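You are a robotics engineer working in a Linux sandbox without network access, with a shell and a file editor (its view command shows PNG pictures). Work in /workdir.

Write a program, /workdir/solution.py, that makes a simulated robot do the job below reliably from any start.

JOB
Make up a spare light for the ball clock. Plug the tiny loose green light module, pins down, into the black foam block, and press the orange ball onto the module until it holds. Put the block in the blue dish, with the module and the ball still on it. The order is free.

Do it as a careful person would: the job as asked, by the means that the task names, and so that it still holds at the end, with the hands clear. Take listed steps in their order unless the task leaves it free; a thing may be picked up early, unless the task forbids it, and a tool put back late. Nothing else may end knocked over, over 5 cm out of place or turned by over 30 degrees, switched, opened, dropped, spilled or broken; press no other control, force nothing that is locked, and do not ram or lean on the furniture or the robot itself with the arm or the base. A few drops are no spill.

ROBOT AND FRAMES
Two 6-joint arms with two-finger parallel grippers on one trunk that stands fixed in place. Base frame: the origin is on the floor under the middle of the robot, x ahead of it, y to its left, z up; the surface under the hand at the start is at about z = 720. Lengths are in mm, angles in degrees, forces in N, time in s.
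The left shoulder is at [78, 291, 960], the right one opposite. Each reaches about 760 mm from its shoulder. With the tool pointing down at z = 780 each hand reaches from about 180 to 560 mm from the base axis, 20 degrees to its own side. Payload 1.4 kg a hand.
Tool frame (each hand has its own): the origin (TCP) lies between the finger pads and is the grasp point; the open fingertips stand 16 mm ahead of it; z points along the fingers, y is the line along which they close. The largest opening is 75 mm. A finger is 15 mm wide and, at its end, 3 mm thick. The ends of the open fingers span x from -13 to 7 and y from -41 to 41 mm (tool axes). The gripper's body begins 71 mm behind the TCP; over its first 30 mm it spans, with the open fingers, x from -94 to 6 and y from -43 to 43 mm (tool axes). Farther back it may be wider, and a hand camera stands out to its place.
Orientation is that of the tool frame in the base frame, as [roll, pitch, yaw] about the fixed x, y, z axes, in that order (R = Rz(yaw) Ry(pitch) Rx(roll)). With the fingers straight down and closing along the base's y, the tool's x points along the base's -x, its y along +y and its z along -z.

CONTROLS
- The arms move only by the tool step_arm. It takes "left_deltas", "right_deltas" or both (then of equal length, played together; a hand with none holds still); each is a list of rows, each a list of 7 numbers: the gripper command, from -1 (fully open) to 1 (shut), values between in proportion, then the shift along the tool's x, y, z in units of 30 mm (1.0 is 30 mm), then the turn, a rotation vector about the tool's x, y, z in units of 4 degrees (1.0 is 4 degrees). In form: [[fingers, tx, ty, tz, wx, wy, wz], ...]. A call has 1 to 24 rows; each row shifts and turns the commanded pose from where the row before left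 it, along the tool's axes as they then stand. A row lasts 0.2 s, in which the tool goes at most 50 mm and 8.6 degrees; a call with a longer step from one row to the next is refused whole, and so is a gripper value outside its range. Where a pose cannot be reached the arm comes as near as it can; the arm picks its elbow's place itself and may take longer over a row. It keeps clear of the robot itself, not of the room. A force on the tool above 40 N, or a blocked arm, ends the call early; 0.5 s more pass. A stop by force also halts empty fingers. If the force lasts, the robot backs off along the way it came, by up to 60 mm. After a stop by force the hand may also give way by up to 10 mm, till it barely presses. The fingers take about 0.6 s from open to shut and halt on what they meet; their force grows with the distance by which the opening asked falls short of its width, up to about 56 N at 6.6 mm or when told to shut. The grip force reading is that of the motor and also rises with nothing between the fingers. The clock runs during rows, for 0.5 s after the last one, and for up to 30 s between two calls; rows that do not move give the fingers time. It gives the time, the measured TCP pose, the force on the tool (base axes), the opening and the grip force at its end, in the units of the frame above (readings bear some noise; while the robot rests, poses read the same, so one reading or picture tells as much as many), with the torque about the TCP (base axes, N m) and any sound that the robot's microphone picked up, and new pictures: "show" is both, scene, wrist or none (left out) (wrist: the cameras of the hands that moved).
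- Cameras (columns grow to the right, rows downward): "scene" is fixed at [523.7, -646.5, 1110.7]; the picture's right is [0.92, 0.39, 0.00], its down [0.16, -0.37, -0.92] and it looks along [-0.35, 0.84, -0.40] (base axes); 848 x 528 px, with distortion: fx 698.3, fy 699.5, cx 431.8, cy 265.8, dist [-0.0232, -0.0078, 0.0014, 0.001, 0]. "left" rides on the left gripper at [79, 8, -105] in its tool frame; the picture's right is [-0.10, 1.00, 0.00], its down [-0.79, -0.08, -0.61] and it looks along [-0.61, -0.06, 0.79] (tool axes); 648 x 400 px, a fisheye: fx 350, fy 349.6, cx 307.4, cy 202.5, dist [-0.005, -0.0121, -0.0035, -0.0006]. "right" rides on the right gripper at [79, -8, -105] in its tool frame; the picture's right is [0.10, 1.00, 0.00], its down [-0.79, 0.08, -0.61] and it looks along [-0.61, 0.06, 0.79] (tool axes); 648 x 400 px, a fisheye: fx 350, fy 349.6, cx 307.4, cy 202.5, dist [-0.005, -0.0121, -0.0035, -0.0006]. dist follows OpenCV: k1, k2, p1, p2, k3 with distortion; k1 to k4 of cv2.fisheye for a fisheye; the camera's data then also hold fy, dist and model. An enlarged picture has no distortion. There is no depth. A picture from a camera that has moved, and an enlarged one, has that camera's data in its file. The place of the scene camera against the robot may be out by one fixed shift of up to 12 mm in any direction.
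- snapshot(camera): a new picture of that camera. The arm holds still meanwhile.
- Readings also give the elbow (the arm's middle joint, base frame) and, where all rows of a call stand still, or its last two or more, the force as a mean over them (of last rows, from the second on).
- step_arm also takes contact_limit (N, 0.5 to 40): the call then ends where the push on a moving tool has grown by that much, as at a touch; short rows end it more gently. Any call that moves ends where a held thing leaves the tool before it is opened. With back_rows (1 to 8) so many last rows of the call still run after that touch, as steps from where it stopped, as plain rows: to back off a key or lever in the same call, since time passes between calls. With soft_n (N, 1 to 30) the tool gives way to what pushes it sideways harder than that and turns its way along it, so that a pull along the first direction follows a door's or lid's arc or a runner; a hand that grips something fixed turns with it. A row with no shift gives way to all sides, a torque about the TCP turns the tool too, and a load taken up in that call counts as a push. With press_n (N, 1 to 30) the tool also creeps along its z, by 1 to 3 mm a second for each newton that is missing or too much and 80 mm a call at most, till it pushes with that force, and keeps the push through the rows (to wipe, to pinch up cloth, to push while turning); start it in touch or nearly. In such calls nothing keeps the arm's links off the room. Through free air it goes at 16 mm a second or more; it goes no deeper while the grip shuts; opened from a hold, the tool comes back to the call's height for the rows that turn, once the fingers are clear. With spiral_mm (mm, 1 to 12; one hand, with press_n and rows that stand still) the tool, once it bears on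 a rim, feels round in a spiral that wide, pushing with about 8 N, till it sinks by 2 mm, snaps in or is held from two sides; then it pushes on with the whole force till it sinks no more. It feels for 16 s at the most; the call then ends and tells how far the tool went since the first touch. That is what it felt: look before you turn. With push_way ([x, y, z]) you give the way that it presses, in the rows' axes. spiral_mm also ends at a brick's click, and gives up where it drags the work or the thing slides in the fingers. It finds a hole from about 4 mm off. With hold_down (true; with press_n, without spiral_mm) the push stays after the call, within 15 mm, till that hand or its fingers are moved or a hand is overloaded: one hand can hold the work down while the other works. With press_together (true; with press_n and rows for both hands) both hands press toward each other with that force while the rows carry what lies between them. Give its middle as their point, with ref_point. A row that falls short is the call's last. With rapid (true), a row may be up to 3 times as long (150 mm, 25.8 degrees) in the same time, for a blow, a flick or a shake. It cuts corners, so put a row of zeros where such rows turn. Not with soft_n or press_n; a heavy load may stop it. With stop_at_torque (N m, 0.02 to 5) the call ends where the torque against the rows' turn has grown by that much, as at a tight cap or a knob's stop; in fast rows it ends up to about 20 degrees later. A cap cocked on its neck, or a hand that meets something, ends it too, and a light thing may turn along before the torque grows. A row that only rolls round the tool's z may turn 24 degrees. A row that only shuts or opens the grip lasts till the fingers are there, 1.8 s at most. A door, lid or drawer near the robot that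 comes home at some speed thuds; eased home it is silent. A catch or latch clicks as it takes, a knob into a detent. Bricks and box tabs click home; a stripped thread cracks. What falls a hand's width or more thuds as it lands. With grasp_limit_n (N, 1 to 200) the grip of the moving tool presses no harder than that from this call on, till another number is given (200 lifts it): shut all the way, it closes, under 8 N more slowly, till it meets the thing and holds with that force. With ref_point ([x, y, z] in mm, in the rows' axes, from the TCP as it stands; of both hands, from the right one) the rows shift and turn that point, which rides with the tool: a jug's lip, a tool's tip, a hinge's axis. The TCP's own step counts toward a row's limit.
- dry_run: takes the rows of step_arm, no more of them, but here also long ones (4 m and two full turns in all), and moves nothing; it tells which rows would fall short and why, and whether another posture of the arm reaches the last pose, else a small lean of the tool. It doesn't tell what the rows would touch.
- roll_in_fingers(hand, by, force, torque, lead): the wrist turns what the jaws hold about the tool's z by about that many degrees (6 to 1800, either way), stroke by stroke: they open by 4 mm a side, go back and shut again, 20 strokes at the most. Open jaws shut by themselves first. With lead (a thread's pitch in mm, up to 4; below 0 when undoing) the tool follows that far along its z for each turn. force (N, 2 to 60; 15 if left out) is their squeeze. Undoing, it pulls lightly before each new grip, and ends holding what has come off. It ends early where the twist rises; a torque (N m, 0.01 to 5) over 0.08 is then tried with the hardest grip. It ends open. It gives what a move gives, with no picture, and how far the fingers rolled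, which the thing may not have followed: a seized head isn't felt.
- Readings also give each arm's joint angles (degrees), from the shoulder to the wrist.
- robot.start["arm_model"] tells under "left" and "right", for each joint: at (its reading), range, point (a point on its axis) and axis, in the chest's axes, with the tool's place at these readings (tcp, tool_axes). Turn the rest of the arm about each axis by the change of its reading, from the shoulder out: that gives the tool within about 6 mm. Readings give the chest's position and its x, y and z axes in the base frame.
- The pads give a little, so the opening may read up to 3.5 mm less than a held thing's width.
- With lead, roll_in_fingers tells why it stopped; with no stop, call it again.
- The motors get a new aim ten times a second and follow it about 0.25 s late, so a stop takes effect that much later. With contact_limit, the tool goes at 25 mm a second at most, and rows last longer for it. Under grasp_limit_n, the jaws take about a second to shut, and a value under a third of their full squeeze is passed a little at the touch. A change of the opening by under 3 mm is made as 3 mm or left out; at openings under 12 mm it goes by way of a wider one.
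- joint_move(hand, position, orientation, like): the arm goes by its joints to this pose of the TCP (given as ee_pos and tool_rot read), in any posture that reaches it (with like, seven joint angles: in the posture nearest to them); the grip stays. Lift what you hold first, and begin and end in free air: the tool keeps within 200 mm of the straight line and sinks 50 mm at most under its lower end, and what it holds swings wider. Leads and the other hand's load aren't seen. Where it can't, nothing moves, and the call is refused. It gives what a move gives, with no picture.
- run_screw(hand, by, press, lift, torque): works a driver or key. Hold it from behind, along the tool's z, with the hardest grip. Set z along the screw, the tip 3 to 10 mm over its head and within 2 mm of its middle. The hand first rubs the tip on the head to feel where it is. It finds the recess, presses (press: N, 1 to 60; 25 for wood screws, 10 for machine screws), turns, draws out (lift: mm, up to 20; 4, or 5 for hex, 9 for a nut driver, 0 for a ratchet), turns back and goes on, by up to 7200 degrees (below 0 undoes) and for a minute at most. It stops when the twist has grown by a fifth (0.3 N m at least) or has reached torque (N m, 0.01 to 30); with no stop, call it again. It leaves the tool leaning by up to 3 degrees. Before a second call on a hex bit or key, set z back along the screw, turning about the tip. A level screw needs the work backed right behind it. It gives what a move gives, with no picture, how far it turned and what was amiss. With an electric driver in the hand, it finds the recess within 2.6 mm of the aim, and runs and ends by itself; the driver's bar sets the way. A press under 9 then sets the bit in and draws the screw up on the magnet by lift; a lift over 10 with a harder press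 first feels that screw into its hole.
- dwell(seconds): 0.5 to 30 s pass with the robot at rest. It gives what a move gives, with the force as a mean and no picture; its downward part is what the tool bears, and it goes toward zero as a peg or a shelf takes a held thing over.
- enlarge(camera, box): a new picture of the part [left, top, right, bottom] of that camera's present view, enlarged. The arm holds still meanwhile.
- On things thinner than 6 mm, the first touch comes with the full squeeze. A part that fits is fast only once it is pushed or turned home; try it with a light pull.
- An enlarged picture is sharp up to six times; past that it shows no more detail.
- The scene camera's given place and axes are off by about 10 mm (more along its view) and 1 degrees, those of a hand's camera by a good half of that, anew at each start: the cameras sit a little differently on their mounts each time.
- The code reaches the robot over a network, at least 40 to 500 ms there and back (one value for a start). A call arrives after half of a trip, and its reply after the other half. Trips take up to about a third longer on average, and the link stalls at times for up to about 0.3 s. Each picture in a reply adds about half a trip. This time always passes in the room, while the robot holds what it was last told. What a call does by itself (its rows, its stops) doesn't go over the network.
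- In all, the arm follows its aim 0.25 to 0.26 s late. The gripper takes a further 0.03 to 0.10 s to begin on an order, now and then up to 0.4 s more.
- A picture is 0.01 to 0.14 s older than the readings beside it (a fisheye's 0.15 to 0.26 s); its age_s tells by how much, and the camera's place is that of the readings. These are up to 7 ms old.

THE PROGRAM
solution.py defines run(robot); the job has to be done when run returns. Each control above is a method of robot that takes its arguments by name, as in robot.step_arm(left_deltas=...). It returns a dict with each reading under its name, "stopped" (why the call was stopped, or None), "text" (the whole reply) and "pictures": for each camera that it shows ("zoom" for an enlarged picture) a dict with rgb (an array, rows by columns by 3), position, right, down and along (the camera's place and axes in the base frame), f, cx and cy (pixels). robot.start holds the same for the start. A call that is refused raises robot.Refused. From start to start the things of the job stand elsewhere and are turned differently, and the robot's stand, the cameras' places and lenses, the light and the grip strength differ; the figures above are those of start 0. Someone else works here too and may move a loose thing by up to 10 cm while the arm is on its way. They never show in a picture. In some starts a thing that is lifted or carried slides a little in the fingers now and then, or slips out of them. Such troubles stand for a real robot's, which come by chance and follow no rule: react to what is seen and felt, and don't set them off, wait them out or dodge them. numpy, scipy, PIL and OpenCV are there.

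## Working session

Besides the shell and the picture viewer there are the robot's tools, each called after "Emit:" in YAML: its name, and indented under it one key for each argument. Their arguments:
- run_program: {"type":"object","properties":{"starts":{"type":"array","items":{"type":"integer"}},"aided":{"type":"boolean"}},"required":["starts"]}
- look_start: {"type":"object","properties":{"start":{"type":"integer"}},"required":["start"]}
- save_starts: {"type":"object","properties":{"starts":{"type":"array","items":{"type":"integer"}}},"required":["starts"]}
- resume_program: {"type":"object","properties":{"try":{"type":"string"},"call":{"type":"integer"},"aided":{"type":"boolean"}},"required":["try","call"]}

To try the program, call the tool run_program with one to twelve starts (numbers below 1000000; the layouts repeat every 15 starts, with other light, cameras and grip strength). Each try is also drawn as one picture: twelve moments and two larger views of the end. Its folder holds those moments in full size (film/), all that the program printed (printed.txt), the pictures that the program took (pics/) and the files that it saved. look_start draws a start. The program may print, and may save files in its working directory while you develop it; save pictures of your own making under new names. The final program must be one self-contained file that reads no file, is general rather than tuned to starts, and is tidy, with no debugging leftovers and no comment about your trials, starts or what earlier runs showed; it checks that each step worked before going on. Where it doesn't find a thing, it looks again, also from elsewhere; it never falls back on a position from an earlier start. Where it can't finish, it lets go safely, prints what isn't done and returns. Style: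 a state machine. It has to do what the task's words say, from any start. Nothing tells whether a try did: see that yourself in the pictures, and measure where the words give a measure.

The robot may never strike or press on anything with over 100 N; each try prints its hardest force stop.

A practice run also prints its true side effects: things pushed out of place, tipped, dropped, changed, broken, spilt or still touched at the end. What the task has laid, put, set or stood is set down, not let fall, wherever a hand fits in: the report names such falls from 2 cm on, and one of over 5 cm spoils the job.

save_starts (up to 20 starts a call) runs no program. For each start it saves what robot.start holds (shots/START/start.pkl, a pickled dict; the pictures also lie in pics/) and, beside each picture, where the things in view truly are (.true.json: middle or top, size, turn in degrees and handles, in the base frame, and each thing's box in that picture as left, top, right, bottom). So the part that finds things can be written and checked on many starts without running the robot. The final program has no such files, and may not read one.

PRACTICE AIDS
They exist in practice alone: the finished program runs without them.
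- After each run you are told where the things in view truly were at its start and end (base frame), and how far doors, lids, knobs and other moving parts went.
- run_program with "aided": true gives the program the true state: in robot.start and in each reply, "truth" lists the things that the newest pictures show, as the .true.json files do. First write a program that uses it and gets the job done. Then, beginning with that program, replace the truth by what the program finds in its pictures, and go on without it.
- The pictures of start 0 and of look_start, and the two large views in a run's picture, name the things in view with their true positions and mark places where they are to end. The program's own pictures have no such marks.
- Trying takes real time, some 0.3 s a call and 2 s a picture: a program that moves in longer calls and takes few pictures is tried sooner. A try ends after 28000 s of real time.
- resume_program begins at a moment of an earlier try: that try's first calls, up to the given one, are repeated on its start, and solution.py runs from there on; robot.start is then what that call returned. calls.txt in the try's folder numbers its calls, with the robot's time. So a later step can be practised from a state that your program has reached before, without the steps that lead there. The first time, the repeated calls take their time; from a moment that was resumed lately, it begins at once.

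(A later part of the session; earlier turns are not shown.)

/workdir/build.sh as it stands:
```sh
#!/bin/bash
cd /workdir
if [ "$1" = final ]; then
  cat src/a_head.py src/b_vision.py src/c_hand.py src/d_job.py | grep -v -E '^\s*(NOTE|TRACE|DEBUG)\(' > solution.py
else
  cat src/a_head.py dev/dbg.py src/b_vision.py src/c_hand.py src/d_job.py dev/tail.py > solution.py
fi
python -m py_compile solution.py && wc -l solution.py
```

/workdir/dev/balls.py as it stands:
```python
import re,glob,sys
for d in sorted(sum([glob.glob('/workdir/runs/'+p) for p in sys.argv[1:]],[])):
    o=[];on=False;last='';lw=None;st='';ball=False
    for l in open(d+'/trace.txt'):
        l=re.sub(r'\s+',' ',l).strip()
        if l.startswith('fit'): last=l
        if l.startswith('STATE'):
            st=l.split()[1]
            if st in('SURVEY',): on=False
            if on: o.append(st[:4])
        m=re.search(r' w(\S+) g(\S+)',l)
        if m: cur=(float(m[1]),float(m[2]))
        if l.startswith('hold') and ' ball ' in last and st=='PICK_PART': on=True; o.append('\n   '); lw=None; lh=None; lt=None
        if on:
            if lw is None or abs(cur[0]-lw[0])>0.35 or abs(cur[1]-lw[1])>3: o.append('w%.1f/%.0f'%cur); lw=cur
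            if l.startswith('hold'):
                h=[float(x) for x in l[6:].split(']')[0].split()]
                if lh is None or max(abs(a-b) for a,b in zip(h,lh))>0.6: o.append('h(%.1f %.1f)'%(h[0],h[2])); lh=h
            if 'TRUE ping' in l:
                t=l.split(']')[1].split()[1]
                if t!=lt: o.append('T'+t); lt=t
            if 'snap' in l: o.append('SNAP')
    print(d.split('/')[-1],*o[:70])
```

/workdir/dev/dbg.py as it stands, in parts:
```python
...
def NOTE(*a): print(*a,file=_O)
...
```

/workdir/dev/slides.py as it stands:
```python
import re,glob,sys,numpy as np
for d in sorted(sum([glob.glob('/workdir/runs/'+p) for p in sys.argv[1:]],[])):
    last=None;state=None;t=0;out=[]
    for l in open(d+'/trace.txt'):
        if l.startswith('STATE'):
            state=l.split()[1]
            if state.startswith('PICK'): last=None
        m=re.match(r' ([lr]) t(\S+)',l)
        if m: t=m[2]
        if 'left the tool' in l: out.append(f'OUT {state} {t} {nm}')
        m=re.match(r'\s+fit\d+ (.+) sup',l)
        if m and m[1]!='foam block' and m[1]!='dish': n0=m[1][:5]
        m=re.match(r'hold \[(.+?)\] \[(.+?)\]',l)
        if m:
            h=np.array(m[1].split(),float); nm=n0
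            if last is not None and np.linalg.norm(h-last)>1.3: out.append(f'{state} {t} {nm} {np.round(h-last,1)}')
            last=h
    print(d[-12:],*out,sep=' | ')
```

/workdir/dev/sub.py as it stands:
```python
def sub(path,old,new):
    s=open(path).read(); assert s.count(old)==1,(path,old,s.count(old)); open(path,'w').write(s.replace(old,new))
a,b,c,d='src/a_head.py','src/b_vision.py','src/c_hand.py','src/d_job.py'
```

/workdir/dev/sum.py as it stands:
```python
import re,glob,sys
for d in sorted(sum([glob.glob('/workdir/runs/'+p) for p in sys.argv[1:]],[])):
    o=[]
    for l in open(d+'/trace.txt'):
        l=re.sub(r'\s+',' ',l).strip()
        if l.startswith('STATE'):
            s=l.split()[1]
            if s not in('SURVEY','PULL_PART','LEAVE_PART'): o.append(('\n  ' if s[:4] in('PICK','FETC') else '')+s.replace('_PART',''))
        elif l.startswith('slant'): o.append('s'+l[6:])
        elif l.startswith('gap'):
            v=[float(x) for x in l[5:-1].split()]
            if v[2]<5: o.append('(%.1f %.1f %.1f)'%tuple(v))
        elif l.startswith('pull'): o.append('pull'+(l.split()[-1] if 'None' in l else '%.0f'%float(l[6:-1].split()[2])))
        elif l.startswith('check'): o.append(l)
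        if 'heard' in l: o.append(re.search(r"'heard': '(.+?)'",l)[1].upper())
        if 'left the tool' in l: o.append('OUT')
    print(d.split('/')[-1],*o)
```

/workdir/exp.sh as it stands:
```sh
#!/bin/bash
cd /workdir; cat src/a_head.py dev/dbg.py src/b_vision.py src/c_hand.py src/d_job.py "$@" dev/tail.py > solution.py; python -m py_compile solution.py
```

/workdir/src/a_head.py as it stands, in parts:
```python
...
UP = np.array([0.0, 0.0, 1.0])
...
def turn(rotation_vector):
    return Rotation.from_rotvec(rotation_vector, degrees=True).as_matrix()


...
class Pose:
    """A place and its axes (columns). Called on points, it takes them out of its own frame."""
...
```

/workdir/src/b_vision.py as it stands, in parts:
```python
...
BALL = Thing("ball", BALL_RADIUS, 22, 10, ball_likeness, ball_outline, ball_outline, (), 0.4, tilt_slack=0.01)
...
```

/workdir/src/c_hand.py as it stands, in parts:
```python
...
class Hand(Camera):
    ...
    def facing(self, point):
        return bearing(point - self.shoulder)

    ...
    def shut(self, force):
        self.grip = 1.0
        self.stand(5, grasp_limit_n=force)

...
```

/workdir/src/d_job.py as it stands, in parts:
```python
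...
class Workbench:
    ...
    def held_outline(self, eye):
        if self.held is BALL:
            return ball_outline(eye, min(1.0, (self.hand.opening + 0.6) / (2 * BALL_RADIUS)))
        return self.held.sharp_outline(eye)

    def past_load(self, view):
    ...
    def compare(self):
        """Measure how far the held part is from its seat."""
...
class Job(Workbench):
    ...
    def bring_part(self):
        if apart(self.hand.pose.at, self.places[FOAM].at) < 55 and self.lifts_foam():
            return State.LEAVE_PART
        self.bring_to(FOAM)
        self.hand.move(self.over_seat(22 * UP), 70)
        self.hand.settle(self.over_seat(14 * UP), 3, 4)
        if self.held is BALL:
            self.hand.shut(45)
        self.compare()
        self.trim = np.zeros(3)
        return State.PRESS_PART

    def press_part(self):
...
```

Emit:
run_program:
  starts: [115,113,120,130,145,160]
  aided: true

```text
start 115: the program ran to its end; ended at 355 s after 471 calls; force stops 0; side effects: none; picture: runs/050_start115/film.png
truly, at the start (base frame, mm): black foam block middle [523.0, 127.0, 724.0], turned -55.0 degrees; light module from the foam block middle [389.0, 146.0, 724.0], turned -15.0 degrees; blue dish middle [362.0, 25.0, 731.0], turned 68.0 degrees; ping pong ball middle [580.0, 10.0, 740.0], turned -90.0 degrees; tester contact slider middle [597.0, 328.0, 745.0], slid to -0.0 (shut 0.0, open 12.0); cell tester middle [615.0, 360.0, 733.0], turned -90.0 degrees; green carrier board middle [645.0, -305.0, 757.0], turned -86.0 degrees; alkaline cell middle [568.0, 490.0, 729.0], turned -90.0 degrees; alkaline cell middle [588.0, 490.0, 729.0], turned -90.0 degrees; small cell tray middle [600.0, 490.0, 726.0], turned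 -90.0 degrees; rechargeable cell middle [608.0, 490.0, 729.0], turned -90.0 degrees
truly, at the end (base frame, mm): black foam block middle [362.0, 25.0, 726.0], turned -65.0 degrees; light module from the foam block middle [362.0, 25.0, 734.0], turned -65.0 degrees; blue dish middle [362.0, 25.0, 731.0], turned 68.0 degrees; ping pong ball middle [362.0, 25.0, 753.0], turned -104.0 degrees; tester contact slider middle [597.0, 328.0, 745.0], slid to -0.0 (shut 0.0, open 12.0); cell tester middle [615.0, 360.0, 733.0], turned -90.0 degrees
truly, parts that move: tester contact slider slides from 0 (shut) to 12 (open) mm: -0 at the start, -0 to -0 on the way, -0 at the end
BRING_PART: stopped in row 5 (left hand): the held thing left the tool; the commanded pose is now the measured one
The spare light stands in the dish.

start 113: the program ran to its end; ended at 237 s after 349 calls; force stops 0; side effects: none; picture: runs/050_start113/film.png
truly, at the start (base frame, mm): black foam block middle [455.0, 63.0, 724.0], turned -36.0 degrees; light module from the foam block middle [388.0, 216.0, 724.0], turned -98.0 degrees; blue dish middle [429.0, -92.0, 731.0], turned -97.0 degrees; ping pong ball middle [530.0, 10.0, 740.0], turned -90.0 degrees; tester contact slider middle [547.0, 329.0, 745.0], slid to -0.0 (shut 0.0, open 12.0); cell tester middle [565.0, 360.0, 733.0], turned -90.0 degrees; green carrier board middle [595.0, -305.0, 757.0], turned -86.0 degrees; sleeve offcut middle [672.0, -190.0, 757.0], turned -98.0 degrees; alkaline cell middle [518.0, 490.0, 729.0], turned -90.0 degrees; alkaline cell middle [538.0, 490.0, 729.0], turned -90.0 degrees; offcut tin middle [685.0, -195.0, 761.0], turned -84.0 degrees; small cell tray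 middle [550.0, 490.0, 726.0], turned -90.0 degrees; rechargeable cell middle [558.0, 490.0, 729.0], turned -90.0 degrees; bare copper lead middle [655.0, -280.0, 754.0], turned -70.0 degrees; rechargeable cell middle [578.0, 490.0, 729.0], turned -90.0 degrees; yellow jumper wire middle [751.0, 44.0, 749.0]
truly, at the end (base frame, mm): black foam block middle [432.0, -89.0, 726.0], turned -50.0 degrees; light module from the foam block middle [432.0, -89.0, 734.0], turned -49.0 degrees; blue dish middle [429.0, -92.0, 731.0], turned -97.0 degrees; ping pong ball middle [432.0, -89.0, 753.0], turned -108.0 degrees; tester contact slider middle [547.0, 329.0, 745.0], slid to -0.0 (shut 0.0, open 12.0); green carrier board middle [595.0, -305.0, 757.0], turned -86.0 degrees; alkaline cell middle [518.0, 490.0, 729.0], turned -90.0 degrees; cell tester middle [565.0, 360.0, 733.0], turned -90.0 degrees; alkaline cell middle [538.0, 490.0, 729.0], turned -90.0 degrees; bare copper lead middle [655.0, -280.0, 754.0], turned -70.0 degrees; small cell tray middle [550.0, 490.0, 726.0], turned -90.0 degrees; sleeve offcut middle [672.0, -190.0, 757.0], turned -98.0 degrees; rechargeable cell middle [558.0, 490.0, 729.0], turned -90.0 degrees; offcut tin middle [685.0, -195.0, 761.0], turned -84.0 degrees
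truly, parts that move: tester contact slider slides from 0 (shut) to 12 (open) mm: -0 at the start, -0 to -0 on the way, -0 at the end
The spare light stands in the dish.

start 120: the program ran to its end; ended at 323 s after 315 calls; force stops 0; side effects: none; picture: runs/050_start120/film.png
truly, at the start (base frame, mm): black foam block middle [396.0, 63.0, 724.0], turned -21.0 degrees; light module from the foam block middle [271.0, 194.0, 724.0], turned 134.0 degrees; blue dish middle [351.0, -160.0, 731.0], turned -145.0 degrees; ping pong ball middle [480.0, -40.0, 740.0], turned -90.0 degrees; alkaline cell middle [468.0, 440.0, 729.0], turned -90.0 degrees; alkaline cell middle [488.0, 440.0, 729.0], turned -90.0 degrees; small cell tray middle [500.0, 440.0, 726.0], turned -90.0 degrees; sponge middle [500.0, 555.0, 736.0]; rechargeable cell middle [508.0, 440.0, 729.0], turned -90.0 degrees; rechargeable cell middle [528.0, 440.0, 729.0], turned -90.0 degrees; red flat cell tub middle [480.0, 655.0, 745.0], turned -90.0 degrees; tester contact slider middle [497.0, 279.0, 745.0], slid to -0.0 (shut 0.0, open 12.0); cell tester middle [515.0, 310.0, 733.0], turned -90.0 degrees; green carrier board middle [545.0, -355.0, 757.0], turned -86.0 degrees
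truly, at the end (base frame, mm): black foam block middle [351.0, -161.0, 726.0], turned -51.0 degrees; light module from the foam block middle [351.0, -161.0, 734.0], turned 130.0 degrees; blue dish middle [351.0, -160.0, 731.0], turned -145.0 degrees; ping pong ball middle [351.0, -161.0, 753.0], turned -96.0 degrees; tester contact slider middle [497.0, 279.0, 745.0], slid to -0.0 (shut 0.0, open 12.0); alkaline cell middle [468.0, 440.0, 729.0], turned -90.0 degrees; alkaline cell middle [488.0, 440.0, 729.0], turned -90.0 degrees; green carrier board middle [545.0, -355.0, 757.0], turned -86.0 degrees; cell tester middle [515.0, 310.0, 733.0], turned -90.0 degrees; small cell tray middle [500.0, 440.0, 726.0], turned -90.0 degrees; rechargeable cell middle [508.0, 440.0, 729.0], turned -90.0 degrees; rechargeable cell middle [528.0, 440.0, 729.0], turned -90.0 degrees; offcut tin middle [635.0, -245.0, 761.0], turned -84.0 degrees; sponge middle [500.0, 555.0, 736.0]
truly, parts that move: tester contact slider slides from 0 (shut) to 12 (open) mm: -0 at the start, -0 to -0 on the way, -0 at the end; bottom right parts cabinet drawer slides from 0 (shut) to 125 (open) mm: 0 at the start, 0 to 0 on the way, 0 at the end
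The spare light stands in the dish.

start 130: the program ran to its end; ended at 285 s after 416 calls; force stops 0; side effects: none; picture: runs/050_start130/film.png
truly, at the start (base frame, mm): black foam block middle [523.0, 127.0, 724.0], turned -55.0 degrees; light module from the foam block middle [389.0, 146.0, 724.0], turned -15.0 degrees; blue dish middle [362.0, 25.0, 731.0], turned 68.0 degrees; ping pong ball middle [580.0, 10.0, 740.0], turned -90.0 degrees; tester contact slider middle [597.0, 328.0, 745.0], slid to -0.0 (shut 0.0, open 12.0); cell tester middle [615.0, 360.0, 733.0], turned -90.0 degrees; alkaline cell middle [568.0, 490.0, 729.0], turned -90.0 degrees; green carrier board middle [645.0, -305.0, 757.0], turned -86.0 degrees; alkaline cell middle [588.0, 490.0, 729.0], turned -90.0 degrees; small cell tray middle [600.0, 490.0, 726.0], turned -90.0 degrees; rechargeable cell middle [608.0, 490.0, 729.0], turned -90.0 degrees
truly, at the end (base frame, mm): black foam block middle [364.0, 31.0, 726.0], turned -59.0 degrees; light module from the foam block middle [364.0, 31.0, 734.0], turned -59.0 degrees; blue dish middle [362.0, 25.0, 731.0], turned 68.0 degrees; ping pong ball middle [364.0, 31.0, 753.0], turned -71.0 degrees; tester contact slider middle [597.0, 328.0, 745.0], slid to -0.0 (shut 0.0, open 12.0); green carrier board middle [645.0, -305.0, 757.0], turned -86.0 degrees; alkaline cell middle [568.0, 490.0, 729.0], turned -90.0 degrees
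truly, parts that move: tester contact slider slides from 0 (shut) to 12 (open) mm: -0 at the start, -0 to -0 on the way, -0 at the end; black binding post turns from 0 (shut) to 270 (open) degrees: -0 at the start, -0 to -0 on the way, -0 at the end
The spare light stands in the dish.

start 145: the program ran to its end; ended at 222 s after 341 calls; force stops 0; side effects: none; picture: runs/050_start145/film.png
truly, at the start (base frame, mm): black foam block middle [523.0, 127.0, 724.0], turned -55.0 degrees; light module from the foam block middle [389.0, 146.0, 724.0], turned -15.0 degrees; blue dish middle [362.0, 25.0, 731.0], turned 68.0 degrees; tester contact slider middle [597.0, 328.0, 745.0], slid to -0.0 (shut 0.0, open 12.0); cell tester middle [615.0, 360.0, 733.0], turned -90.0 degrees; alkaline cell middle [568.0, 490.0, 729.0], turned -90.0 degrees; alkaline cell middle [588.0, 490.0, 729.0], turned -90.0 degrees; small cell tray middle [600.0, 490.0, 726.0], turned -90.0 degrees; rechargeable cell middle [608.0, 490.0, 729.0], turned -90.0 degrees; rechargeable cell middle [628.0, 490.0, 729.0], turned -90.0 degrees; ping pong ball middle [580.0, 10.0, 740.0], turned -90.0 degrees; sponge middle [600.0, 605.0, 736.0]; capacitor middle [855.0, 414.0, 888.0], turned 0.0 degrees; second right parts cabinet drawer middle [865.0, 414.0, 895.0], slid to 0.0 (shut 0.0, open 125.0)
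truly, at the end (base frame, mm): black foam block middle [361.0, 26.0, 726.0], turned -76.0 degrees; light module from the foam block middle [361.0, 26.0, 734.0], turned -76.0 degrees; blue dish middle [362.0, 25.0, 731.0], turned 68.0 degrees; ping pong ball middle [361.0, 26.0, 753.0], turned -108.0 degrees; tester contact slider middle [597.0, 328.0, 745.0], slid to -0.0 (shut 0.0, open 12.0); cell tester middle [615.0, 360.0, 733.0], turned -90.0 degrees
truly, parts that move: tester contact slider slides from 0 (shut) to 12 (open) mm: -0 at the start, -0 to -0 on the way, -0 at the end; second right parts cabinet drawer slides from 0 (shut) to 125 (open) mm: 0 at the start, 0 to 0 on the way, 0 at the end
The spare light stands in the dish.

start 160: the program ran to its end; ended at 488 s after 472 calls; force stops 0; side effects: none; picture: runs/050_start160/film.png
truly, at the start (base frame, mm): black foam block middle [523.0, 127.0, 724.0], turned -55.0 degrees; light module from the foam block middle [389.0, 146.0, 724.0], turned -15.0 degrees; blue dish middle [362.0, 25.0, 731.0], turned 68.0 degrees; ping pong ball middle [580.0, 10.0, 740.0], turned -90.0 degrees; tester contact slider middle [597.0, 328.0, 745.0], slid to -0.0 (shut 0.0, open 12.0)
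truly, at the end (base frame, mm): black foam block middle [363.0, 25.0, 726.0], turned -56.0 degrees; light module from the foam block middle [363.0, 25.0, 734.0], turned -55.0 degrees; blue dish middle [362.0, 25.0, 731.0], turned 68.0 degrees; ping pong ball middle [363.0, 25.0, 753.0], turned -71.0 degrees; tester contact slider middle [597.0, 328.0, 745.0], slid to -0.0 (shut 0.0, open 12.0); green carrier board middle [645.0, -305.0, 757.0], turned -86.0 degrees; alkaline cell middle [568.0, 490.0, 729.0], turned -90.0 degrees
truly, parts that move: tester contact slider slides from 0 (shut) to 12 (open) mm: -0 at the start, -0 to -0 on the way, -0 at the end; black binding post turns from 0 (shut) to 270 (open) degrees: -0 at the start, -0 to -0 on the way, -0 at the end
The spare light stands in the dish.
```

```bash
cd /workdir; python dev/sum.py '050_*'; python dev/balls.py '050_*'; python dev/slides.py '050_*'
```

```text
050_start113 
  FETCH_FOAM s5 s5 
  PICK s0 s0 BRING PRESS SNAP (-0.4 -0.4 -0.2) pull0 
  PICK s20 s25 BRING PRESS (-0.4 -0.6 1.7) SNAP pull-0 
  PICK_LIGHT s15 s20 PUT_IN_DISH CHECK check [ 0.2 -1.7 4. ]
050_start115 
  FETCH_FOAM s5 s10 
  PICK s0 s0 BRING OUT RECOVER PUT_BACK 
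  FETCH_FOAM s0 s0 
  PICK s0 s0 BRING pullNone PRESS SNAP (-2.0 0.3 1.0) pull1 
  PICK s25 s30 BRING PRESS (-2.7 0.3 1.4) pull13 PRESS (1.6 0.0 4.4) SNAP pull-0 
  PICK_LIGHT s0 s0 PUT_IN_DISH CHECK check [-1.3 0.2 -0.2]
050_start120 
  PICK s0 s0 s0 s0 BRING PRESS SNAP (-0.4 0.1 0.4) pull0 
  FETCH_FOAM s0 s0 
  PICK s10 s10 BRING PRESS (-1.2 0.8 1.7) SNAP pull-0 
  PICK_LIGHT s0 s0 PUT_IN_DISH CHECK check [-0.7 -1.2 -0.4]
050_start130 
  FETCH_FOAM s10 s10 
  PICK s0 s0 BRING PRESS SNAP (-1.8 -0.3 0.6) pull0 
  FETCH_FOAM s15 s15 
  PICK s30 s35 BRING PRESS (-0.9 0.4 1.8) SNAP pull0 
  PICK_LIGHT s5 s5 PUT_IN_DISH CHECK check [ 2.4 7.2 -1.5]
050_start145 
  FETCH_FOAM s10 s10 
  PICK s0 s0 BRING PRESS SNAP (-1.2 0.0 0.2) pull0 
  PICK s30 s30 BRING PRESS (-1.7 -0.5 1.7) SNAP pull-0 
  PICK_LIGHT s0 s0 PUT_IN_DISH CHECK check [-2.3 1.1 -0.5]
050_start160 
  FETCH_FOAM s10 s10 
  PICK s0 s0 s0 s0 BRING PRESS SNAP (-0.7 0.1 -0.4) pull-0 
  FETCH_FOAM s20 s20 
  PICK s35 s35 BRING PRESS (-1.1 0.7 1.5) SNAP pull-0 
  PICK_LIGHT s10 s10 PUT_IN_DISH CHECK check [ 1.6 1.3 -1.2]
050_start113 
    w35.4/6 h(-2.8 3.8) BRIN T1 w38.9/9 T0 w38.3/41 PRES T1 T0 SNAP PULL LEAV w56.4/0
050_start115 
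    w35.2/6 h(-5.0 3.3) BRIN T0 T1 w38.7/9 T4 w38.5/43 PRES T5 PULL T4 PRES T5 SNAP T1 PULL LEAV T0 w56.3/0
050_start120 
    w35.5/4 h(-2.4 2.0) BRIN T0 T2 w38.9/8 T1 T2 T1 w38.6/42 PRES SNAP PULL LEAV T0 T1 w56.5/0 T0
050_start130 
    w34.3/9 h(-4.6 2.5) BRIN T1 w38.9/9 w38.5/43 PRES SNAP PULL h(-4.1 1.9) LEAV w56.5/0 T0
050_start145 
    w35.9/4 h(-4.4 3.7) BRIN T1 T3 h(-3.7 4.5) w38.9/8 w38.4/43 h(-2.9 3.6) PRES SNAP PULL LEAV w56.4/0 T0
050_start160 
    w34.6/9 h(-4.1 1.9) BRIN T1 w39.0/8 T0 w38.7/42 PRES SNAP PULL LEAV T1 T0 T1 w56.6/0 T0
050_start113 | BRING_PART 91.5 light [0.2 0.  1.8]
050_start115 | BRING_PART 83.8 light [-0.1  0.   1.9] | OUT BRING_PART 89.2 light
050_start120 | BRING_PART 73.7 light [0.3 0.1 1.5] | PULL_PART 86.1 light [-0.3  0.1 -1.3]
050_start130
050_start145
050_start160
```

```bash
cd /workdir && cat > dev/rot.py <<'E'
import re,glob,sys
for d in sorted(sum([glob.glob('/workdir/runs/'+p) for p in sys.argv[1:]],[])):
    L=[re.sub(r'\s+',' ',l).strip() for l in open(d+'/trace.txt')]
    i=[k for k,l in enumerate(L) if l.startswith('STATE PICK_PART')][-1]
    print(d); on=False
    for l in L[i:]:
        if 'grasp_limit' in l: on=True
        if 'LEAVE' in l: break
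        if not on: continue
        m=re.match(r'[lr] t(\S+) n(\d+) at(\[.+?\]) lead(\[.+?\]) rot(\[.+?\]) \S+ (w\S+)',l)
        if m: print('\n ',*m.groups(),end=' ')
        if 'TRUE ping' in l: print('T'+l.split(']')[1].split()[1],end='')
    print()
E
python dev/rot.py 050_start115 050_start145 050_start130
```

```text
/workdir/runs/050_start115

  255.0 5 [576. 3. 748.8] [-1.1 0.7 -5. ] [0. 0.4 0.1] w35.2 T0
  258.2 10 [575. 3.1 777.4] [ 3.5 -1.5 14.8] [-0.1 -1.4 0.2] w35.2 T0
  261.5 12 [435.9 63.9 778.2] [ 1.9 -3. 6.1] [ 0. -0.8 -0.3] w35.2 T1
  265.5 5 [459.1 106.9 778.2] [5.6 0.9 6.3] [-0.2 -0.9 0.4] w38.7 T4
  266.6 2 [459.7 107.2 778.4] [5. 0.6 3.3] [-0.2 -0.8 0.3] w38.9 T4
  268.2 4 [462.3 108.6 772.4] [ 1.8 0.9 -3.2] [-0.2 0. 0.1] w38.9 T4
  269.9 5 [462.3 108.6 772.2] [ 1.8 0.9 -3. ] [-0.2 0. 0.1] w38.5 T4
  271.8 3 [464.7 112.6 769.6] [-2.5 2.3 -6.3] [-0.1 0.6 0.1] w38.5 T5
  273.9 4 [463.2 111.8 759. ] [-4.6 2.5 -9.4] [-0.1 1.4 -0.1] w38.5 T5
  276.6 7 [461.8 112.3 772.2] [ 4.4 -1.9 9.3] [-0.1 -1.3 0. ] w38.5 T4
  278.7 4 [464.2 111.7 766.6] [ 0.1 -0.6 -2.5] [-0.1 0.2 -0.1] w38.5 T4
  280.3 4 [464.9 109.9 768.9] [ 3.1 -3. 6.2] [ 0. -1. -0.2] w38.5 T4
  282.8 6 [464.5 109.4 761.6] [ -8. 2.9 -11.3] [0.1 1.9 0. ] w38.5 T5
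  288.9 24 [456.6 112.8 756.6] [-15.9 7.8 -15.7] [-0.1 4.3 -0.2] w38.5 T1
  291.4 9 [455.4 113.7 773.2] [ 4.2 -2.3 7.9] [-0.1 -1.1 0.1] w38.5 T1
/workdir/runs/050_start130

  197.8 5 [577.4 6.9 733. ] [-2.7 -0.5 -5.3] [0.1 0.8 0.1] w34.3 T1
  200.5 8 [575.7 5.5 756.5] [ 3.1 2.2 11.6] [ 0.1 -1. 0.1] w34.3 T1
  203.8 13 [ 453.6 -105.1 757.7] [1.8 0. 4.2] [-0. -1.1 -0. ] w34.3 T1
  208.3 5 [418.1 -77.3 756.7] [0.7 2.5 5. ] [-0.1 -0.7 0.2] w38.9 T1
  209.4 2 [419.5 -76.1 761.6] [-0.7 1.3 3.7] [-0.1 -0.2 0.2] w39.2 T1
  211.1 4 [416.7 -75.3 755.7] [-1.6 -0.5 -4. ] [0.1 0.5 0. ] w39.2 T1
  212.8 5 [416.2 -75.8 753.8] [-1.1 0. -2.1] [0.1 0.2 0.1] w38.5 T1
  214.4 2 [415.3 -73.9 750.7] [ 1. 2. -1.] [ 0.2 -0.1 0.2] w38.5 T1
  215.9 4 [419.6 -72.8 754.2] [3.4 1.5 6.4] [ 0.1 -1. -0.1] w38.5 T1
  218.4 6 [419.1 -74. 744.3] [-4.4 -4.7 -9. ] [-0.1 1.4 -0.1] w38.5 T1
  224.7 24 [423.4 -73.9 741.8] [-17.8 -10.9 -16.6] [-0.5 4.8 -0.4] w38.5 T1
  227.2 9 [421.6 -75.6 759.2] [4.8 3.5 7. ] [ 0.1 -1. 0.2] w38.5 T1
/workdir/runs/050_start145

  138.8 5 [574.7 1.8 749.1] [-1.4 0.3 -5.5] [-0.1 0.3 -0. ] w35.9 
  141.6 9 [572.6 3.2 773.4] [ 4.6 -2.9 13.5] [ 0. -1.5 0. ] w35.9 T1
  144.8 13 [450.1 111.4 776.4] [2.4 0.2 2.6] [-0.1 -0.9 0.1] w35.9 T3
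  148.7 6 [463.2 173.8 777.7] [0.8 1.7 2.3] [ 0.1 -0.6 0.2] w38.9 T3
  149.8 2 [463.5 174. 779.3] [0.5 1.5 2.7] [ 0.1 -0.5 0.2] w39.1 T3
  151.2 4 [462. 175.7 773.8] [-0.7 2.5 -5.4] [0.1 0.6 0.3] w39.1 T3
  152.8 5 [462. 176. 773.3] [-0.7 2.2 -4.9] [0.1 0.5 0.2] w38.4 T3
  154.4 2 [463.1 177.2 770.6] [-3.1 3.4 -6.4] [-0. 0.7 0.2] w38.4 T3
  156.3 4 [462.1 178.3 759.9] [-4.6 3.5 -9.5] [0.1 1.1 0.3] w38.4 T3
  162.2 24 [465.3 177.6 757.1] [-17.9 6.7 -15.6] [ 0.4 3.9 -0.2] w38.4 T3
  164.7 9 [463.7 178.8 775.3] [ 4.7 -2.1 6.6] [-0.1 -1.1 0. ] w38.4 T3
```

```bash
cd /workdir && python - <<'E'
exec(open('dev/sub.py').read())
sub(d,'''        if self.held is BALL:
            self.hand.shut(45)
        self.compare()
''','''        self.compare()
        if self.held is BALL:
            self.hand.shut(40)
''')
E
cat > dev/e13.py <<'E'
class J2(Job):
    done=False
    def pick_part(self):
        s=super().pick_part()
        if self.held is BALL and not self.done:
            self.done=True
            a=(int(abs(self.robot.start['left_ee_pos'][0])*10)%8)*45
            NOTE('slant TILTED',a)
            self.pickup=Pose(self.pickup.at,turn(8*turn((a+self.hand.facing(self.pickup.at))*UP)[:,0])@self.pickup.axes)
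        return s
def run(robot): J2(robot).run()
E
./exp.sh dev/e13.py
```

```text
(no output)
```

Emit:
run_program:
  starts: [122,123,124,125,126,127,128,129]
  aided: true

```text
start 122: the program ran to its end; ended at 465 s after 416 calls; force stops 0; side effects: none; picture: runs/051_start122/film.png
truly, at the start (base frame, mm): black foam block middle [430.0, 14.0, 724.0], turned 63.0 degrees; light module from the foam block middle [372.0, 194.0, 724.0], turned 170.0 degrees; blue dish middle [243.0, -95.0, 731.0], turned 16.0 degrees; ping pong ball middle [480.0, -90.0, 740.0], turned -90.0 degrees; offcut tin middle [635.0, -295.0, 761.0], turned -84.0 degrees; green carrier board middle [545.0, -405.0, 757.0], turned -86.0 degrees; tester contact slider middle [497.0, 228.0, 745.0], slid to -0.0 (shut 0.0, open 12.0); white jumper wire middle [705.0, -63.0, 756.0]; blue jumper wire middle [702.0, -59.0, 753.0]; yellow jumper wire middle [701.0, -56.0, 749.0]; cell tester middle [515.0, 260.0, 733.0], turned -90.0 degrees; red timekeeper module middle [732.0, -122.0, 734.0], turned -104.0 degrees; ping pong ball middle [742.0, -89.0, 755.0], turned -104.0 degrees; black jumper wire middle [758.0, -133.0, 775.0]; hour light module middle [742.0, -89.0, 736.0], turned -104.0 degrees; brass wool pot middle [665.0, -435.0, 763.0], turned -90.0 degrees
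truly, at the end (base frame, mm): black foam block middle [245.0, -95.0, 726.0], turned 61.0 degrees; light module from the foam block middle [245.0, -95.0, 734.0], turned 61.0 degrees; blue dish middle [243.0, -95.0, 731.0], turned 16.0 degrees; ping pong ball middle [245.0, -95.0, 753.0], turned -64.0 degrees; alkaline cell middle [468.0, 390.0, 729.0], turned -90.0 degrees; alkaline cell middle [488.0, 390.0, 729.0], turned -90.0 degrees; tester contact slider middle [497.0, 228.0, 745.0], slid to -0.0 (shut 0.0, open 12.0); small cell tray middle [500.0, 390.0, 726.0], turned -90.0 degrees; rechargeable cell middle [508.0, 390.0, 729.0], turned -90.0 degrees; cell tester middle [515.0, 260.0, 733.0], turned -90.0 degrees; rechargeable cell middle [528.0, 390.0, 729.0], turned -90.0 degrees; sponge middle [500.0, 505.0, 736.0]; green carrier board middle [545.0, -405.0, 757.0], turned -86.0 degrees; offcut tin middle [635.0, -295.0, 761.0], turned -84.0 degrees; red flat cell tub middle [480.0, 605.0, 745.0], turned -90.0 degrees
truly, parts that move: tester contact slider slides from 0 (shut) to 12 (open) mm: -0 at the start, -0 to -0 on the way, -0 at the end; third right parts cabinet drawer slides from 0 (shut) to 125 (open) mm: 0 at the start, 0 to 0 on the way, 0 at the end; bottom right parts cabinet drawer slides from 0 (shut) to 125 (open) mm: 0 at the start, 0 to 0 on the way, 0 at the end
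PULL_PART: the ball does not go home
The spare light stands in the dish.

start 123: the program ran to its end; ended at 377 s after 445 calls; force stops 0; side effects: none; picture: runs/051_start123/film.png
truly, at the start (base frame, mm): black foam block middle [461.0, -111.0, 724.0], turned -136.0 degrees; light module from the foam block middle [327.0, 45.0, 724.0], turned 171.0 degrees; blue dish middle [245.0, -114.0, 731.0], turned -172.0 degrees; ping pong ball middle [530.0, -90.0, 740.0], turned -90.0 degrees; tester contact slider middle [547.0, 228.0, 745.0], slid to -0.0 (shut 0.0, open 12.0); cell tester middle [565.0, 260.0, 733.0], turned -90.0 degrees; green carrier board middle [595.0, -405.0, 757.0], turned -86.0 degrees; alkaline cell middle [518.0, 390.0, 729.0], turned -90.0 degrees; alkaline cell middle [538.0, 390.0, 729.0], turned -90.0 degrees; offcut tin middle [685.0, -295.0, 761.0], turned -84.0 degrees
truly, at the end (base frame, mm): black foam block middle [245.0, -112.0, 726.0], turned -117.0 degrees; light module from the foam block middle [245.0, -112.0, 734.0], turned 63.0 degrees; blue dish middle [245.0, -114.0, 731.0], turned -172.0 degrees; ping pong ball middle [245.0, -112.0, 753.0], turned -68.0 degrees; alkaline cell middle [518.0, 390.0, 729.0], turned -90.0 degrees; alkaline cell middle [538.0, 390.0, 729.0], turned -90.0 degrees; tester contact slider middle [547.0, 228.0, 745.0], slid to -0.0 (shut 0.0, open 12.0); small cell tray middle [550.0, 390.0, 726.0], turned -90.0 degrees; rechargeable cell middle [558.0, 390.0, 729.0], turned -90.0 degrees; cell tester middle [565.0, 260.0, 733.0], turned -90.0 degrees; rechargeable cell middle [578.0, 390.0, 729.0], turned -90.0 degrees; sponge middle [550.0, 505.0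, 736.0]; green carrier board middle [595.0, -405.0, 757.0], turned -86.0 degrees
truly, parts that move: tester contact slider slides from 0 (shut) to 12 (open) mm: -0 at the start, -0 to -0 on the way, -0 at the end
PULL_PART: the ball does not go home
The spare light stands in the dish.

start 124: the program ran to its end; ended at 797 s after 677 calls; force stops 0; side effects: none; picture: runs/051_start124/film.png
truly, at the start (base frame, mm): black foam block middle [473.0, 59.0, 724.0], turned 124.0 degrees; light module from the foam block middle [363.0, 260.0, 724.0], turned 121.0 degrees; blue dish middle [320.0, -106.0, 731.0], turned -98.0 degrees; tester contact slider middle [497.0, 278.0, 745.0], slid to -0.0 (shut 0.0, open 12.0); cell tester middle [515.0, 310.0, 733.0], turned -90.0 degrees; ping pong ball middle [480.0, -40.0, 740.0], turned -90.0 degrees; alkaline cell middle [468.0, 440.0, 729.0], turned -90.0 degrees; alkaline cell middle [488.0, 440.0, 729.0], turned -90.0 degrees; small cell tray middle [500.0, 440.0, 726.0], turned -90.0 degrees; rechargeable cell middle [508.0, 440.0, 729.0], turned -90.0 degrees; rechargeable cell middle [528.0, 440.0, 729.0], turned -90.0 degrees; sponge middle [500.0, 555.0, 736.0]
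truly, at the end (base frame, mm): black foam block middle [320.0, -107.0, 726.0], turned 91.0 degrees; light module from the foam block middle [320.0, -107.0, 734.0], turned 91.0 degrees; blue dish middle [320.0, -106.0, 731.0], turned -98.0 degrees; ping pong ball middle [320.0, -107.0, 753.0], turned -86.0 degrees; tester contact slider middle [497.0, 278.0, 745.0], slid to -0.0 (shut 0.0, open 12.0); alkaline cell middle [468.0, 440.0, 729.0], turned -90.0 degrees; alkaline cell middle [488.0, 440.0, 729.0], turned -90.0 degrees; cell tester middle [515.0, 310.0, 733.0], turned -90.0 degrees; small cell tray middle [500.0, 440.0, 726.0], turned -90.0 degrees; rechargeable cell middle [508.0, 440.0, 729.0], turned -90.0 degrees; green carrier board middle [545.0, -355.0, 757.0], turned -86.0 degrees; rechargeable cell middle [528.0, 440.0, 729.0], turned -90.0 degrees; offcut tin middle [635.0, -245.0, 761.0], turned -84.0 degrees; sponge middle [500.0, 555.0, 736.0]
truly, parts that move: tester contact slider slides from 0 (shut) to 12 (open) mm: -0 at the start, -0 to -0 on the way, -0 at the end; third right parts cabinet drawer slides from 0 (shut) to 125 (open) mm: 0 at the start, 0 to 0 on the way, 0 at the end; second right parts cabinet drawer slides from 0 (shut) to 125 (open) mm: 0 at the start, 0 to 0 on the way, 0 at the end; bottom right parts cabinet drawer slides from 0 (shut) to 125 (open) mm: 0 at the start, 0 to 0 on the way, 0 at the end; top right parts cabinet drawer slides from 0 (shut) to 125 (open) mm: 0 at the start, 0 to 0 on the way, 0 at the end
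BRING_PART: stopped in row 20 (left hand): the held thing left the tool; the commanded pose is now the measured one
PULL_PART: the ball does not go home
The spare light stands in the dish.

start 125: the program ran to its end; ended at 376 s after 494 calls; force stops 0; side effects: none; picture: runs/051_start125/film.png
truly, at the start (base frame, mm): black foam block middle [508.0, 105.0, 724.0], turned 102.0 degrees; light module from the foam block middle [395.0, 76.0, 724.0], turned -48.0 degrees; blue dish middle [457.0, -146.0, 731.0], turned 121.0 degrees; alkaline cell middle [568.0, 440.0, 729.0], turned -90.0 degrees; sponge middle [600.0, 555.0, 736.0]; alkaline cell middle [588.0, 440.0, 729.0], turned -90.0 degrees; red flat cell tub middle [580.0, 655.0, 745.0], turned -90.0 degrees; small cell tray middle [600.0, 440.0, 726.0], turned -90.0 degrees; rechargeable cell middle [608.0, 440.0, 729.0], turned -90.0 degrees; rechargeable cell middle [628.0, 440.0, 729.0], turned -90.0 degrees; tester contact slider middle [597.0, 278.0, 745.0], slid to -0.0 (shut 0.0, open 12.0); cell tester middle [615.0, 310.0, 733.0], turned -90.0 degrees; ping pong ball middle [580.0, -40.0, 740.0], turned -90.0 degrees
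truly, at the end (base frame, mm): black foam block middle [456.0, -148.0, 726.0], turned 53.0 degrees; light module from the foam block middle [456.0, -148.0, 734.0], turned -127.0 degrees; blue dish middle [457.0, -146.0, 731.0], turned 121.0 degrees; ping pong ball middle [456.0, -148.0, 753.0], turned -98.0 degrees; alkaline cell middle [568.0, 440.0, 729.0], turned -90.0 degrees; tester contact slider middle [597.0, 278.0, 745.0], slid to -0.0 (shut 0.0, open 12.0); alkaline cell middle [588.0, 440.0, 729.0], turned -90.0 degrees
truly, parts that move: tester contact slider slides from 0 (shut) to 12 (open) mm: -0 at the start, -0 to -0 on the way, -0 at the end
PULL_PART: the ball does not go home
The spare light stands in the dish.

start 126: the program ran to its end; ended at 468 s after 456 calls; force stops 0; side effects: none; picture: runs/051_start126/film.png
truly, at the start (base frame, mm): black foam block middle [473.0, 29.0, 724.0], turned -87.0 degrees; light module from the foam block middle [364.0, 250.0, 724.0], turned -90.0 degrees; blue dish middle [326.0, -244.0, 731.0], turned -180.0 degrees; ping pong ball middle [530.0, -40.0, 740.0], turned -90.0 degrees; tester contact slider middle [547.0, 279.0, 745.0], slid to -0.0 (shut 0.0, open 12.0); cell tester middle [565.0, 310.0, 733.0], turned -90.0 degrees; green carrier board middle [595.0, -355.0, 757.0], turned -86.0 degrees; sleeve offcut middle [672.0, -240.0, 757.0], turned -98.0 degrees
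truly, at the end (base frame, mm): black foam block middle [327.0, -244.0, 726.0], turned -130.0 degrees; light module from the foam block middle [327.0, -244.0, 734.0], turned -130.0 degrees; blue dish middle [326.0, -244.0, 731.0], turned -180.0 degrees; ping pong ball middle [327.0, -244.0, 753.0], turned -109.0 degrees; alkaline cell middle [518.0, 440.0, 729.0], turned -90.0 degrees; tester contact slider middle [547.0, 279.0, 745.0], slid to -0.0 (shut 0.0, open 12.0); alkaline cell middle [538.0, 440.0, 729.0], turned -90.0 degrees; green carrier board middle [595.0, -355.0, 757.0], turned -86.0 degrees; cell tester middle [565.0, 310.0, 733.0], turned -90.0 degrees; small cell tray middle [550.0, 440.0, 726.0], turned -90.0 degrees; rechargeable cell middle [558.0, 440.0, 729.0], turned -90.0 degrees; rechargeable cell middle [578.0, 440.0, 729.0], turned -90.0 degrees; sleeve offcut middle [672.0, -240.0, 757.0], turned -98.0 degrees
truly, parts that move: tester contact slider slides from 0 (shut) to 12 (open) mm: -0 at the start, -0 to -0 on the way, -0 at the end
PULL_PART: the ball does not go home
The spare light stands in the dish.

start 127: the program ran to its end; ended at 447 s after 491 calls; force stops 0; side effects: none; picture: runs/051_start127/film.png
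truly, at the start (base frame, mm): black foam block middle [410.0, -49.0, 724.0], turned 163.0 degrees; light module from the foam block middle [316.0, 189.0, 724.0], turned -94.0 degrees; blue dish middle [284.0, -76.0, 731.0], turned -145.0 degrees; tester contact slider middle [497.0, 279.0, 745.0], slid to -0.0 (shut 0.0, open 12.0); cell tester middle [515.0, 310.0, 733.0], turned -90.0 degrees; ping pong ball middle [480.0, -40.0, 740.0], turned -90.0 degrees; alkaline cell middle [468.0, 440.0, 729.0], turned -90.0 degrees; alkaline cell middle [488.0, 440.0, 729.0], turned -90.0 degrees; rechargeable cell middle [508.0, 440.0, 729.0], turned -90.0 degrees; small cell tray middle [500.0, 440.0, 726.0], turned -90.0 degrees; rechargeable cell middle [528.0, 440.0, 729.0], turned -90.0 degrees; green carrier board middle [545.0, -355.0, 757.0], turned -86.0 degrees; offcut tin middle [635.0, -245.0, 761.0], turned -84.0 degrees; top right parts cabinet drawer middle [765.0, 365.0, 968.0], slid to 0.0 (shut 0.0, open 125.0)
truly, at the end (base frame, mm): black foam block middle [286.0, -80.0, 726.0], turned 165.0 degrees; light module from the foam block middle [286.0, -80.0, 734.0], turned -15.0 degrees; blue dish middle [284.0, -76.0, 731.0], turned -145.0 degrees; ping pong ball middle [286.0, -80.0, 753.0], turned -75.0 degrees; tester contact slider middle [497.0, 279.0, 745.0], slid to -0.0 (shut 0.0, open 12.0); alkaline cell middle [468.0, 440.0, 729.0], turned -90.0 degrees; alkaline cell middle [488.0, 440.0, 729.0], turned -90.0 degrees; cell tester middle [515.0, 310.0, 733.0], turned -90.0 degrees; green carrier board middle [545.0, -355.0, 757.0], turned -86.0 degrees; small cell tray middle [500.0, 440.0, 726.0], turned -90.0 degrees; rechargeable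 cell middle [508.0, 440.0, 729.0], turned -90.0 degrees; rechargeable cell middle [528.0, 440.0, 729.0], turned -90.0 degrees; offcut tin middle [635.0, -245.0, 761.0], turned -84.0 degrees; sponge middle [500.0, 555.0, 736.0]
truly, parts that move: tester contact slider slides from 0 (shut) to 12 (open) mm: -0 at the start, -0 to -0 on the way, -0 at the end; top right parts cabinet drawer slides from 0 (shut) to 125 (open) mm: 0 at the start, 0 to 0 on the way, 0 at the end
PULL_PART: the ball does not go home
The spare light stands in the dish.

start 128: the program ran to its end; ended at 525 s after 531 calls; force stops 0; side effects: none; picture: runs/051_start128/film.png
truly, at the start (base frame, mm): black foam block middle [455.0, 63.0, 724.0], turned -36.0 degrees; light module from the foam block middle [388.0, 216.0, 724.0], turned -98.0 degrees; blue dish middle [429.0, -92.0, 731.0], turned -97.0 degrees; ping pong ball middle [530.0, 10.0, 740.0], turned -90.0 degrees; green carrier board middle [595.0, -305.0, 757.0], turned -86.0 degrees; offcut tin middle [685.0, -195.0, 761.0], turned -84.0 degrees; tester contact slider middle [547.0, 328.0, 745.0], slid to -0.0 (shut 0.0, open 12.0); cell tester middle [565.0, 360.0, 733.0], turned -90.0 degrees
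truly, at the end (base frame, mm): black foam block middle [434.0, -88.0, 726.0], turned -52.0 degrees; light module from the foam block middle [434.0, -88.0, 734.0], turned -52.0 degrees; blue dish middle [429.0, -92.0, 731.0], turned -97.0 degrees; ping pong ball middle [434.0, -88.0, 753.0], turned -106.0 degrees; tester contact slider middle [547.0, 328.0, 745.0], slid to -0.0 (shut 0.0, open 12.0); green carrier board middle [595.0, -305.0, 757.0], turned -86.0 degrees; alkaline cell middle [518.0, 490.0, 729.0], turned -90.0 degrees; cell tester middle [565.0, 360.0, 733.0], turned -90.0 degrees; alkaline cell middle [538.0, 490.0, 729.0], turned -90.0 degrees; small cell tray middle [550.0, 490.0, 726.0], turned -90.0 degrees; rechargeable cell middle [558.0, 490.0, 729.0], turned -90.0 degrees
truly, parts that move: tester contact slider slides from 0 (shut) to 12 (open) mm: -0 at the start, -0 to -0 on the way, -0 at the end; black binding post turns from 0 (shut) to 270 (open) degrees: -0 at the start, -0 to -0 on the way, -0 at the end
PULL_PART: the ball does not go home
The spare light stands in the dish.

start 129: the program ran to its end; ended at 356 s after 469 calls; force stops 0; side effects: none; picture: runs/051_start129/film.png
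truly, at the start (base frame, mm): black foam block middle [473.0, -2.0, 724.0], turned 37.0 degrees; light module from the foam block middle [336.0, 193.0, 724.0], turned -36.0 degrees; blue dish middle [372.0, -262.0, 731.0], turned 118.0 degrees; ping pong ball middle [530.0, -90.0, 740.0], turned -90.0 degrees; sleeve offcut middle [672.0, -290.0, 757.0], turned -98.0 degrees; green carrier board middle [595.0, -405.0, 757.0], turned -86.0 degrees; offcut tin middle [685.0, -295.0, 761.0], turned -84.0 degrees; sleeve offcut middle [685.0, -295.0, 757.0], turned -84.0 degrees; tester contact slider middle [547.0, 228.0, 745.0], slid to -0.0 (shut 0.0, open 12.0); ping pong ball middle [792.0, -89.0, 755.0], turned -104.0 degrees; brass wool pot middle [715.0, -435.0, 763.0], turned -90.0 degrees; soldering iron middle [690.0, -515.0, 787.0], turned 0.0 degrees; cell tester middle [565.0, 260.0, 733.0], turned -90.0 degrees; ping pong ball middle [803.0, -42.0, 755.0], turned -104.0 degrees
truly, at the end (base frame, mm): black foam block middle [371.0, -262.0, 726.0], turned 3.0 degrees; light module from the foam block middle [371.0, -262.0, 734.0], turned -177.0 degrees; blue dish middle [372.0, -262.0, 731.0], turned 118.0 degrees; ping pong ball middle [371.0, -262.0, 753.0], turned -108.0 degrees; alkaline cell middle [518.0, 390.0, 729.0], turned -90.0 degrees; alkaline cell middle [538.0, 390.0, 729.0], turned -90.0 degrees; tester contact slider middle [547.0, 228.0, 745.0], slid to -0.0 (shut 0.0, open 12.0); small cell tray middle [550.0, 390.0, 726.0], turned -90.0 degrees; rechargeable cell middle [558.0, 390.0, 729.0], turned -90.0 degrees; cell tester middle [565.0, 260.0, 733.0], turned -90.0 degrees; rechargeable cell middle [578.0, 390.0, 729.0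], turned -90.0 degrees; sponge middle [550.0, 505.0, 736.0]; green carrier board middle [595.0, -405.0, 757.0], turned -86.0 degrees
truly, parts that move: tester contact slider slides from 0 (shut) to 12 (open) mm: -0 at the start, -0 to -0 on the way, -0 at the end
PULL_PART: the ball does not go home
The spare light stands in the dish.
```

```bash
cd /workdir; python dev/sum.py '051_*' | grep TILTED; python dev/balls.py '051_*' | grep RECO | sed 's/w[0-9./]* //g; s/h([^)]*) //g'; grep -h -m1 -n "TILTED" runs/051_start122/trace.txt
```

```text
  PICK s5 s5 sTILTED 135 BRING PRESS (-0.5 0.5 2.2) pull18 PRESS (-0.1 1.6 2.1) pull15 RECOVER PUT_BACK 
  PICK s15 s15 sTILTED 90 BRING PRESS (1.1 0.4 2.4) pull14 PRESS (2.6 1.1 2.4) pull18 PRESS (1.2 0.1 2.3) pull16 RECOVER PUT_BACK 
  PICK s20 s20 sTILTED 0 BRING PRESS (-2.8 1.3 4.2) pull14 PRESS (0.3 -1.5 1.8) pull15 PRESS (0.2 -2.4 -0.7) pull18 PRESS (-1.0 0.2 4.3) pull16 RECOVER PUT_BACK 
  PICK s30 s30 sTILTED 90 BRING PRESS (-2.6 0.9 4.1) pull16 PRESS (-0.8 -0.6 4.3) pull15 PRESS (-3.4 -1.0 4.1) pull16 PRESS (-1.6 -0.5 4.3) pull16 RECOVER PUT_BACK 
  PICK s20 s20 sTILTED 45 BRING PRESS (-1.4 0.5 4.3) pull15 PRESS (-2.1 -0.1 4.2) pull16 RECOVER PUT_BACK 
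  PICK s10 s10 sTILTED 135 BRING PRESS (0.4 1.9 2.1) pull13 PRESS (2.6 3.6 1.3) pull15 PRESS (0.9 1.1 2.1) pull14 RECOVER PUT_BACK 
  PICK s20 s25 sTILTED 225 BRING PRESS (-3.4 1.0 1.9) pull14 PRESS (-2.3 0.9 2.0) pull16 PRESS (0.3 -0.6 4.5) pull14 PRESS (3.4 -3.8 4.0) pull14 PRESS (-0.6 0.6 2.0) pull14 RECOVER PUT_BACK 
  PICK s15 s15 sTILTED 315 BRING PRESS (0.6 -0.7 4.6) pull14 PRESS (3.2 -4.5 4.0) pull12 PRESS (-0.8 1.2 4.6) pull14 RECOVER PUT_BACK 
    BRIN T1 T7 T6 PRES T7 PULL T6 PRES PULL RECO PUT_ T5 T6 T5 T0 
    BRIN T2 T10 PRES T9 PULL T10 PRES T9 PULL PRES T10 T9 PULL RECO PUT_ T10 T2 T0 
    BRIN T0 T8 PRES PULL PRES PULL PRES PULL PRES PULL RECO PUT_ T1 T0 
    BRIN T1 T9 T8 T9 PRES T8 T9 PULL PRES T8 T9 PULL PRES T8 PULL PRES T9 T8 T9 PULL RECO PUT_ T8 T9 T3 T0 
    BRIN T1 T8 T7 PRES T8 PULL PRES T7 T5 PULL T6 RECO T5 PUT_ T6 T5 T1 T0 
    BRIN T0 T8 T9 T8 PRES T9 T8 T9 PULL PRES T8 PULL T9 PRES T8 T9 PULL RECO PUT_ T8 T9 T8 T1 T0 
    BRIN T0 T7 T8 PRES PULL PRES PULL PRES T9 T7 PULL PRES PULL PRES PULL RECO PUT_ T6 T1 T0 
    BRIN T1 T7 T8 PRES PULL PRES PULL PRES PULL T7 RECO PUT_ T9 T8 T0 
191:slant TILTED 135
```

```bash
cd /workdir && for f in $(grep -l "left the tool" runs/*/trace.txt); do echo $f $(grep -B3 -A6 "left the tool" $f | grep -E "TRUE light|left the tool" | sed -E 's/TRUE light module//; s/^ [lr] t([0-9.]+) .*row ([0-9]+).*/OUT@\1 row \2/; s/\[7[0-9.]+, 7[0-9.]+\]//; s/\.0//g' | tr -s ' ' | tr '\n' ' '); done
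```

```text
runs/033_start1/trace.txt [339, 164, 763] 77 0 OUT@71.3 row 8 [329, 92, 724] 66 0
runs/034_start1/trace.txt OUT@67.7 row 5 [327, 30, 724] 69 0
runs/034_start8/trace.txt [358, 31, 760] -47 1 OUT@103.2 row 4 [359, 30, 734] -51 9 [359, 30, 732] -51 0
runs/036_start1/trace.txt [352, 16, 746] -159 2 OUT@344.4 row 6 [348, 37, 732] -176 0
runs/036_start10/trace.txt [388, 148, 748] -15 0 OUT@75 row 9 [293, 141, 724] -25 0
runs/036_start13/trace.txt OUT@199.8 row 5 [299, -52, 724] 112 0
runs/036_start5/trace.txt [395, 76, 746] -48 1 OUT@91.8 row 6 [389, 58, 724] 128 168 [389, 59, 724] 131 164
runs/036_start6/trace.txt OUT@143.2 row 15 [400, -21, 724] -11 0
runs/037_start10/trace.txt [389, 147, 743] -15 0 OUT@74.8 row 5 [357, 147, 724] -21 0
runs/038_start11/trace.txt [336, 232, 744] -139 0 OUT@46.7 row 9 [407, 194, 724] -142 0 [439, 118, 746] -151 0 OUT@110.5 row 6 [440, 117, 732] -162 0
runs/038_start22/trace.txt OUT@69.5 row 7
runs/041_start103/trace.txt OUT@74.1 row 8
runs/041_start107/trace.txt OUT@88.9 row 6
runs/043_start101/trace.txt [440, 115, 748] -161 1 OUT@69 row 4 [438, 115, 732] -173 0
runs/047_start100/trace.txt OUT@151.9 row 3 [303, 184, 732] -60 0
runs/048_start113/trace.txt [336, 32, 746] -128 0 [336, 30, 758] -50 1 OUT@92.2 row 4 [336, 30, 732] -49 2 [336, 30, 732] -49 0
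runs/050_start115/trace.txt [466, 175, 741] -6 1 OUT@89.2 row 5 [467, 181, 732] -15 0
runs/051_start124/trace.txt [362, 259, 746] 121 0 OUT@150.3 row 20 [300, 12, 724] 78 0
```

```bash
cd /workdir && rm -rf src_v3 && cp -r src src_v3 && ./build.sh
```

```text
1159 solution.py
```

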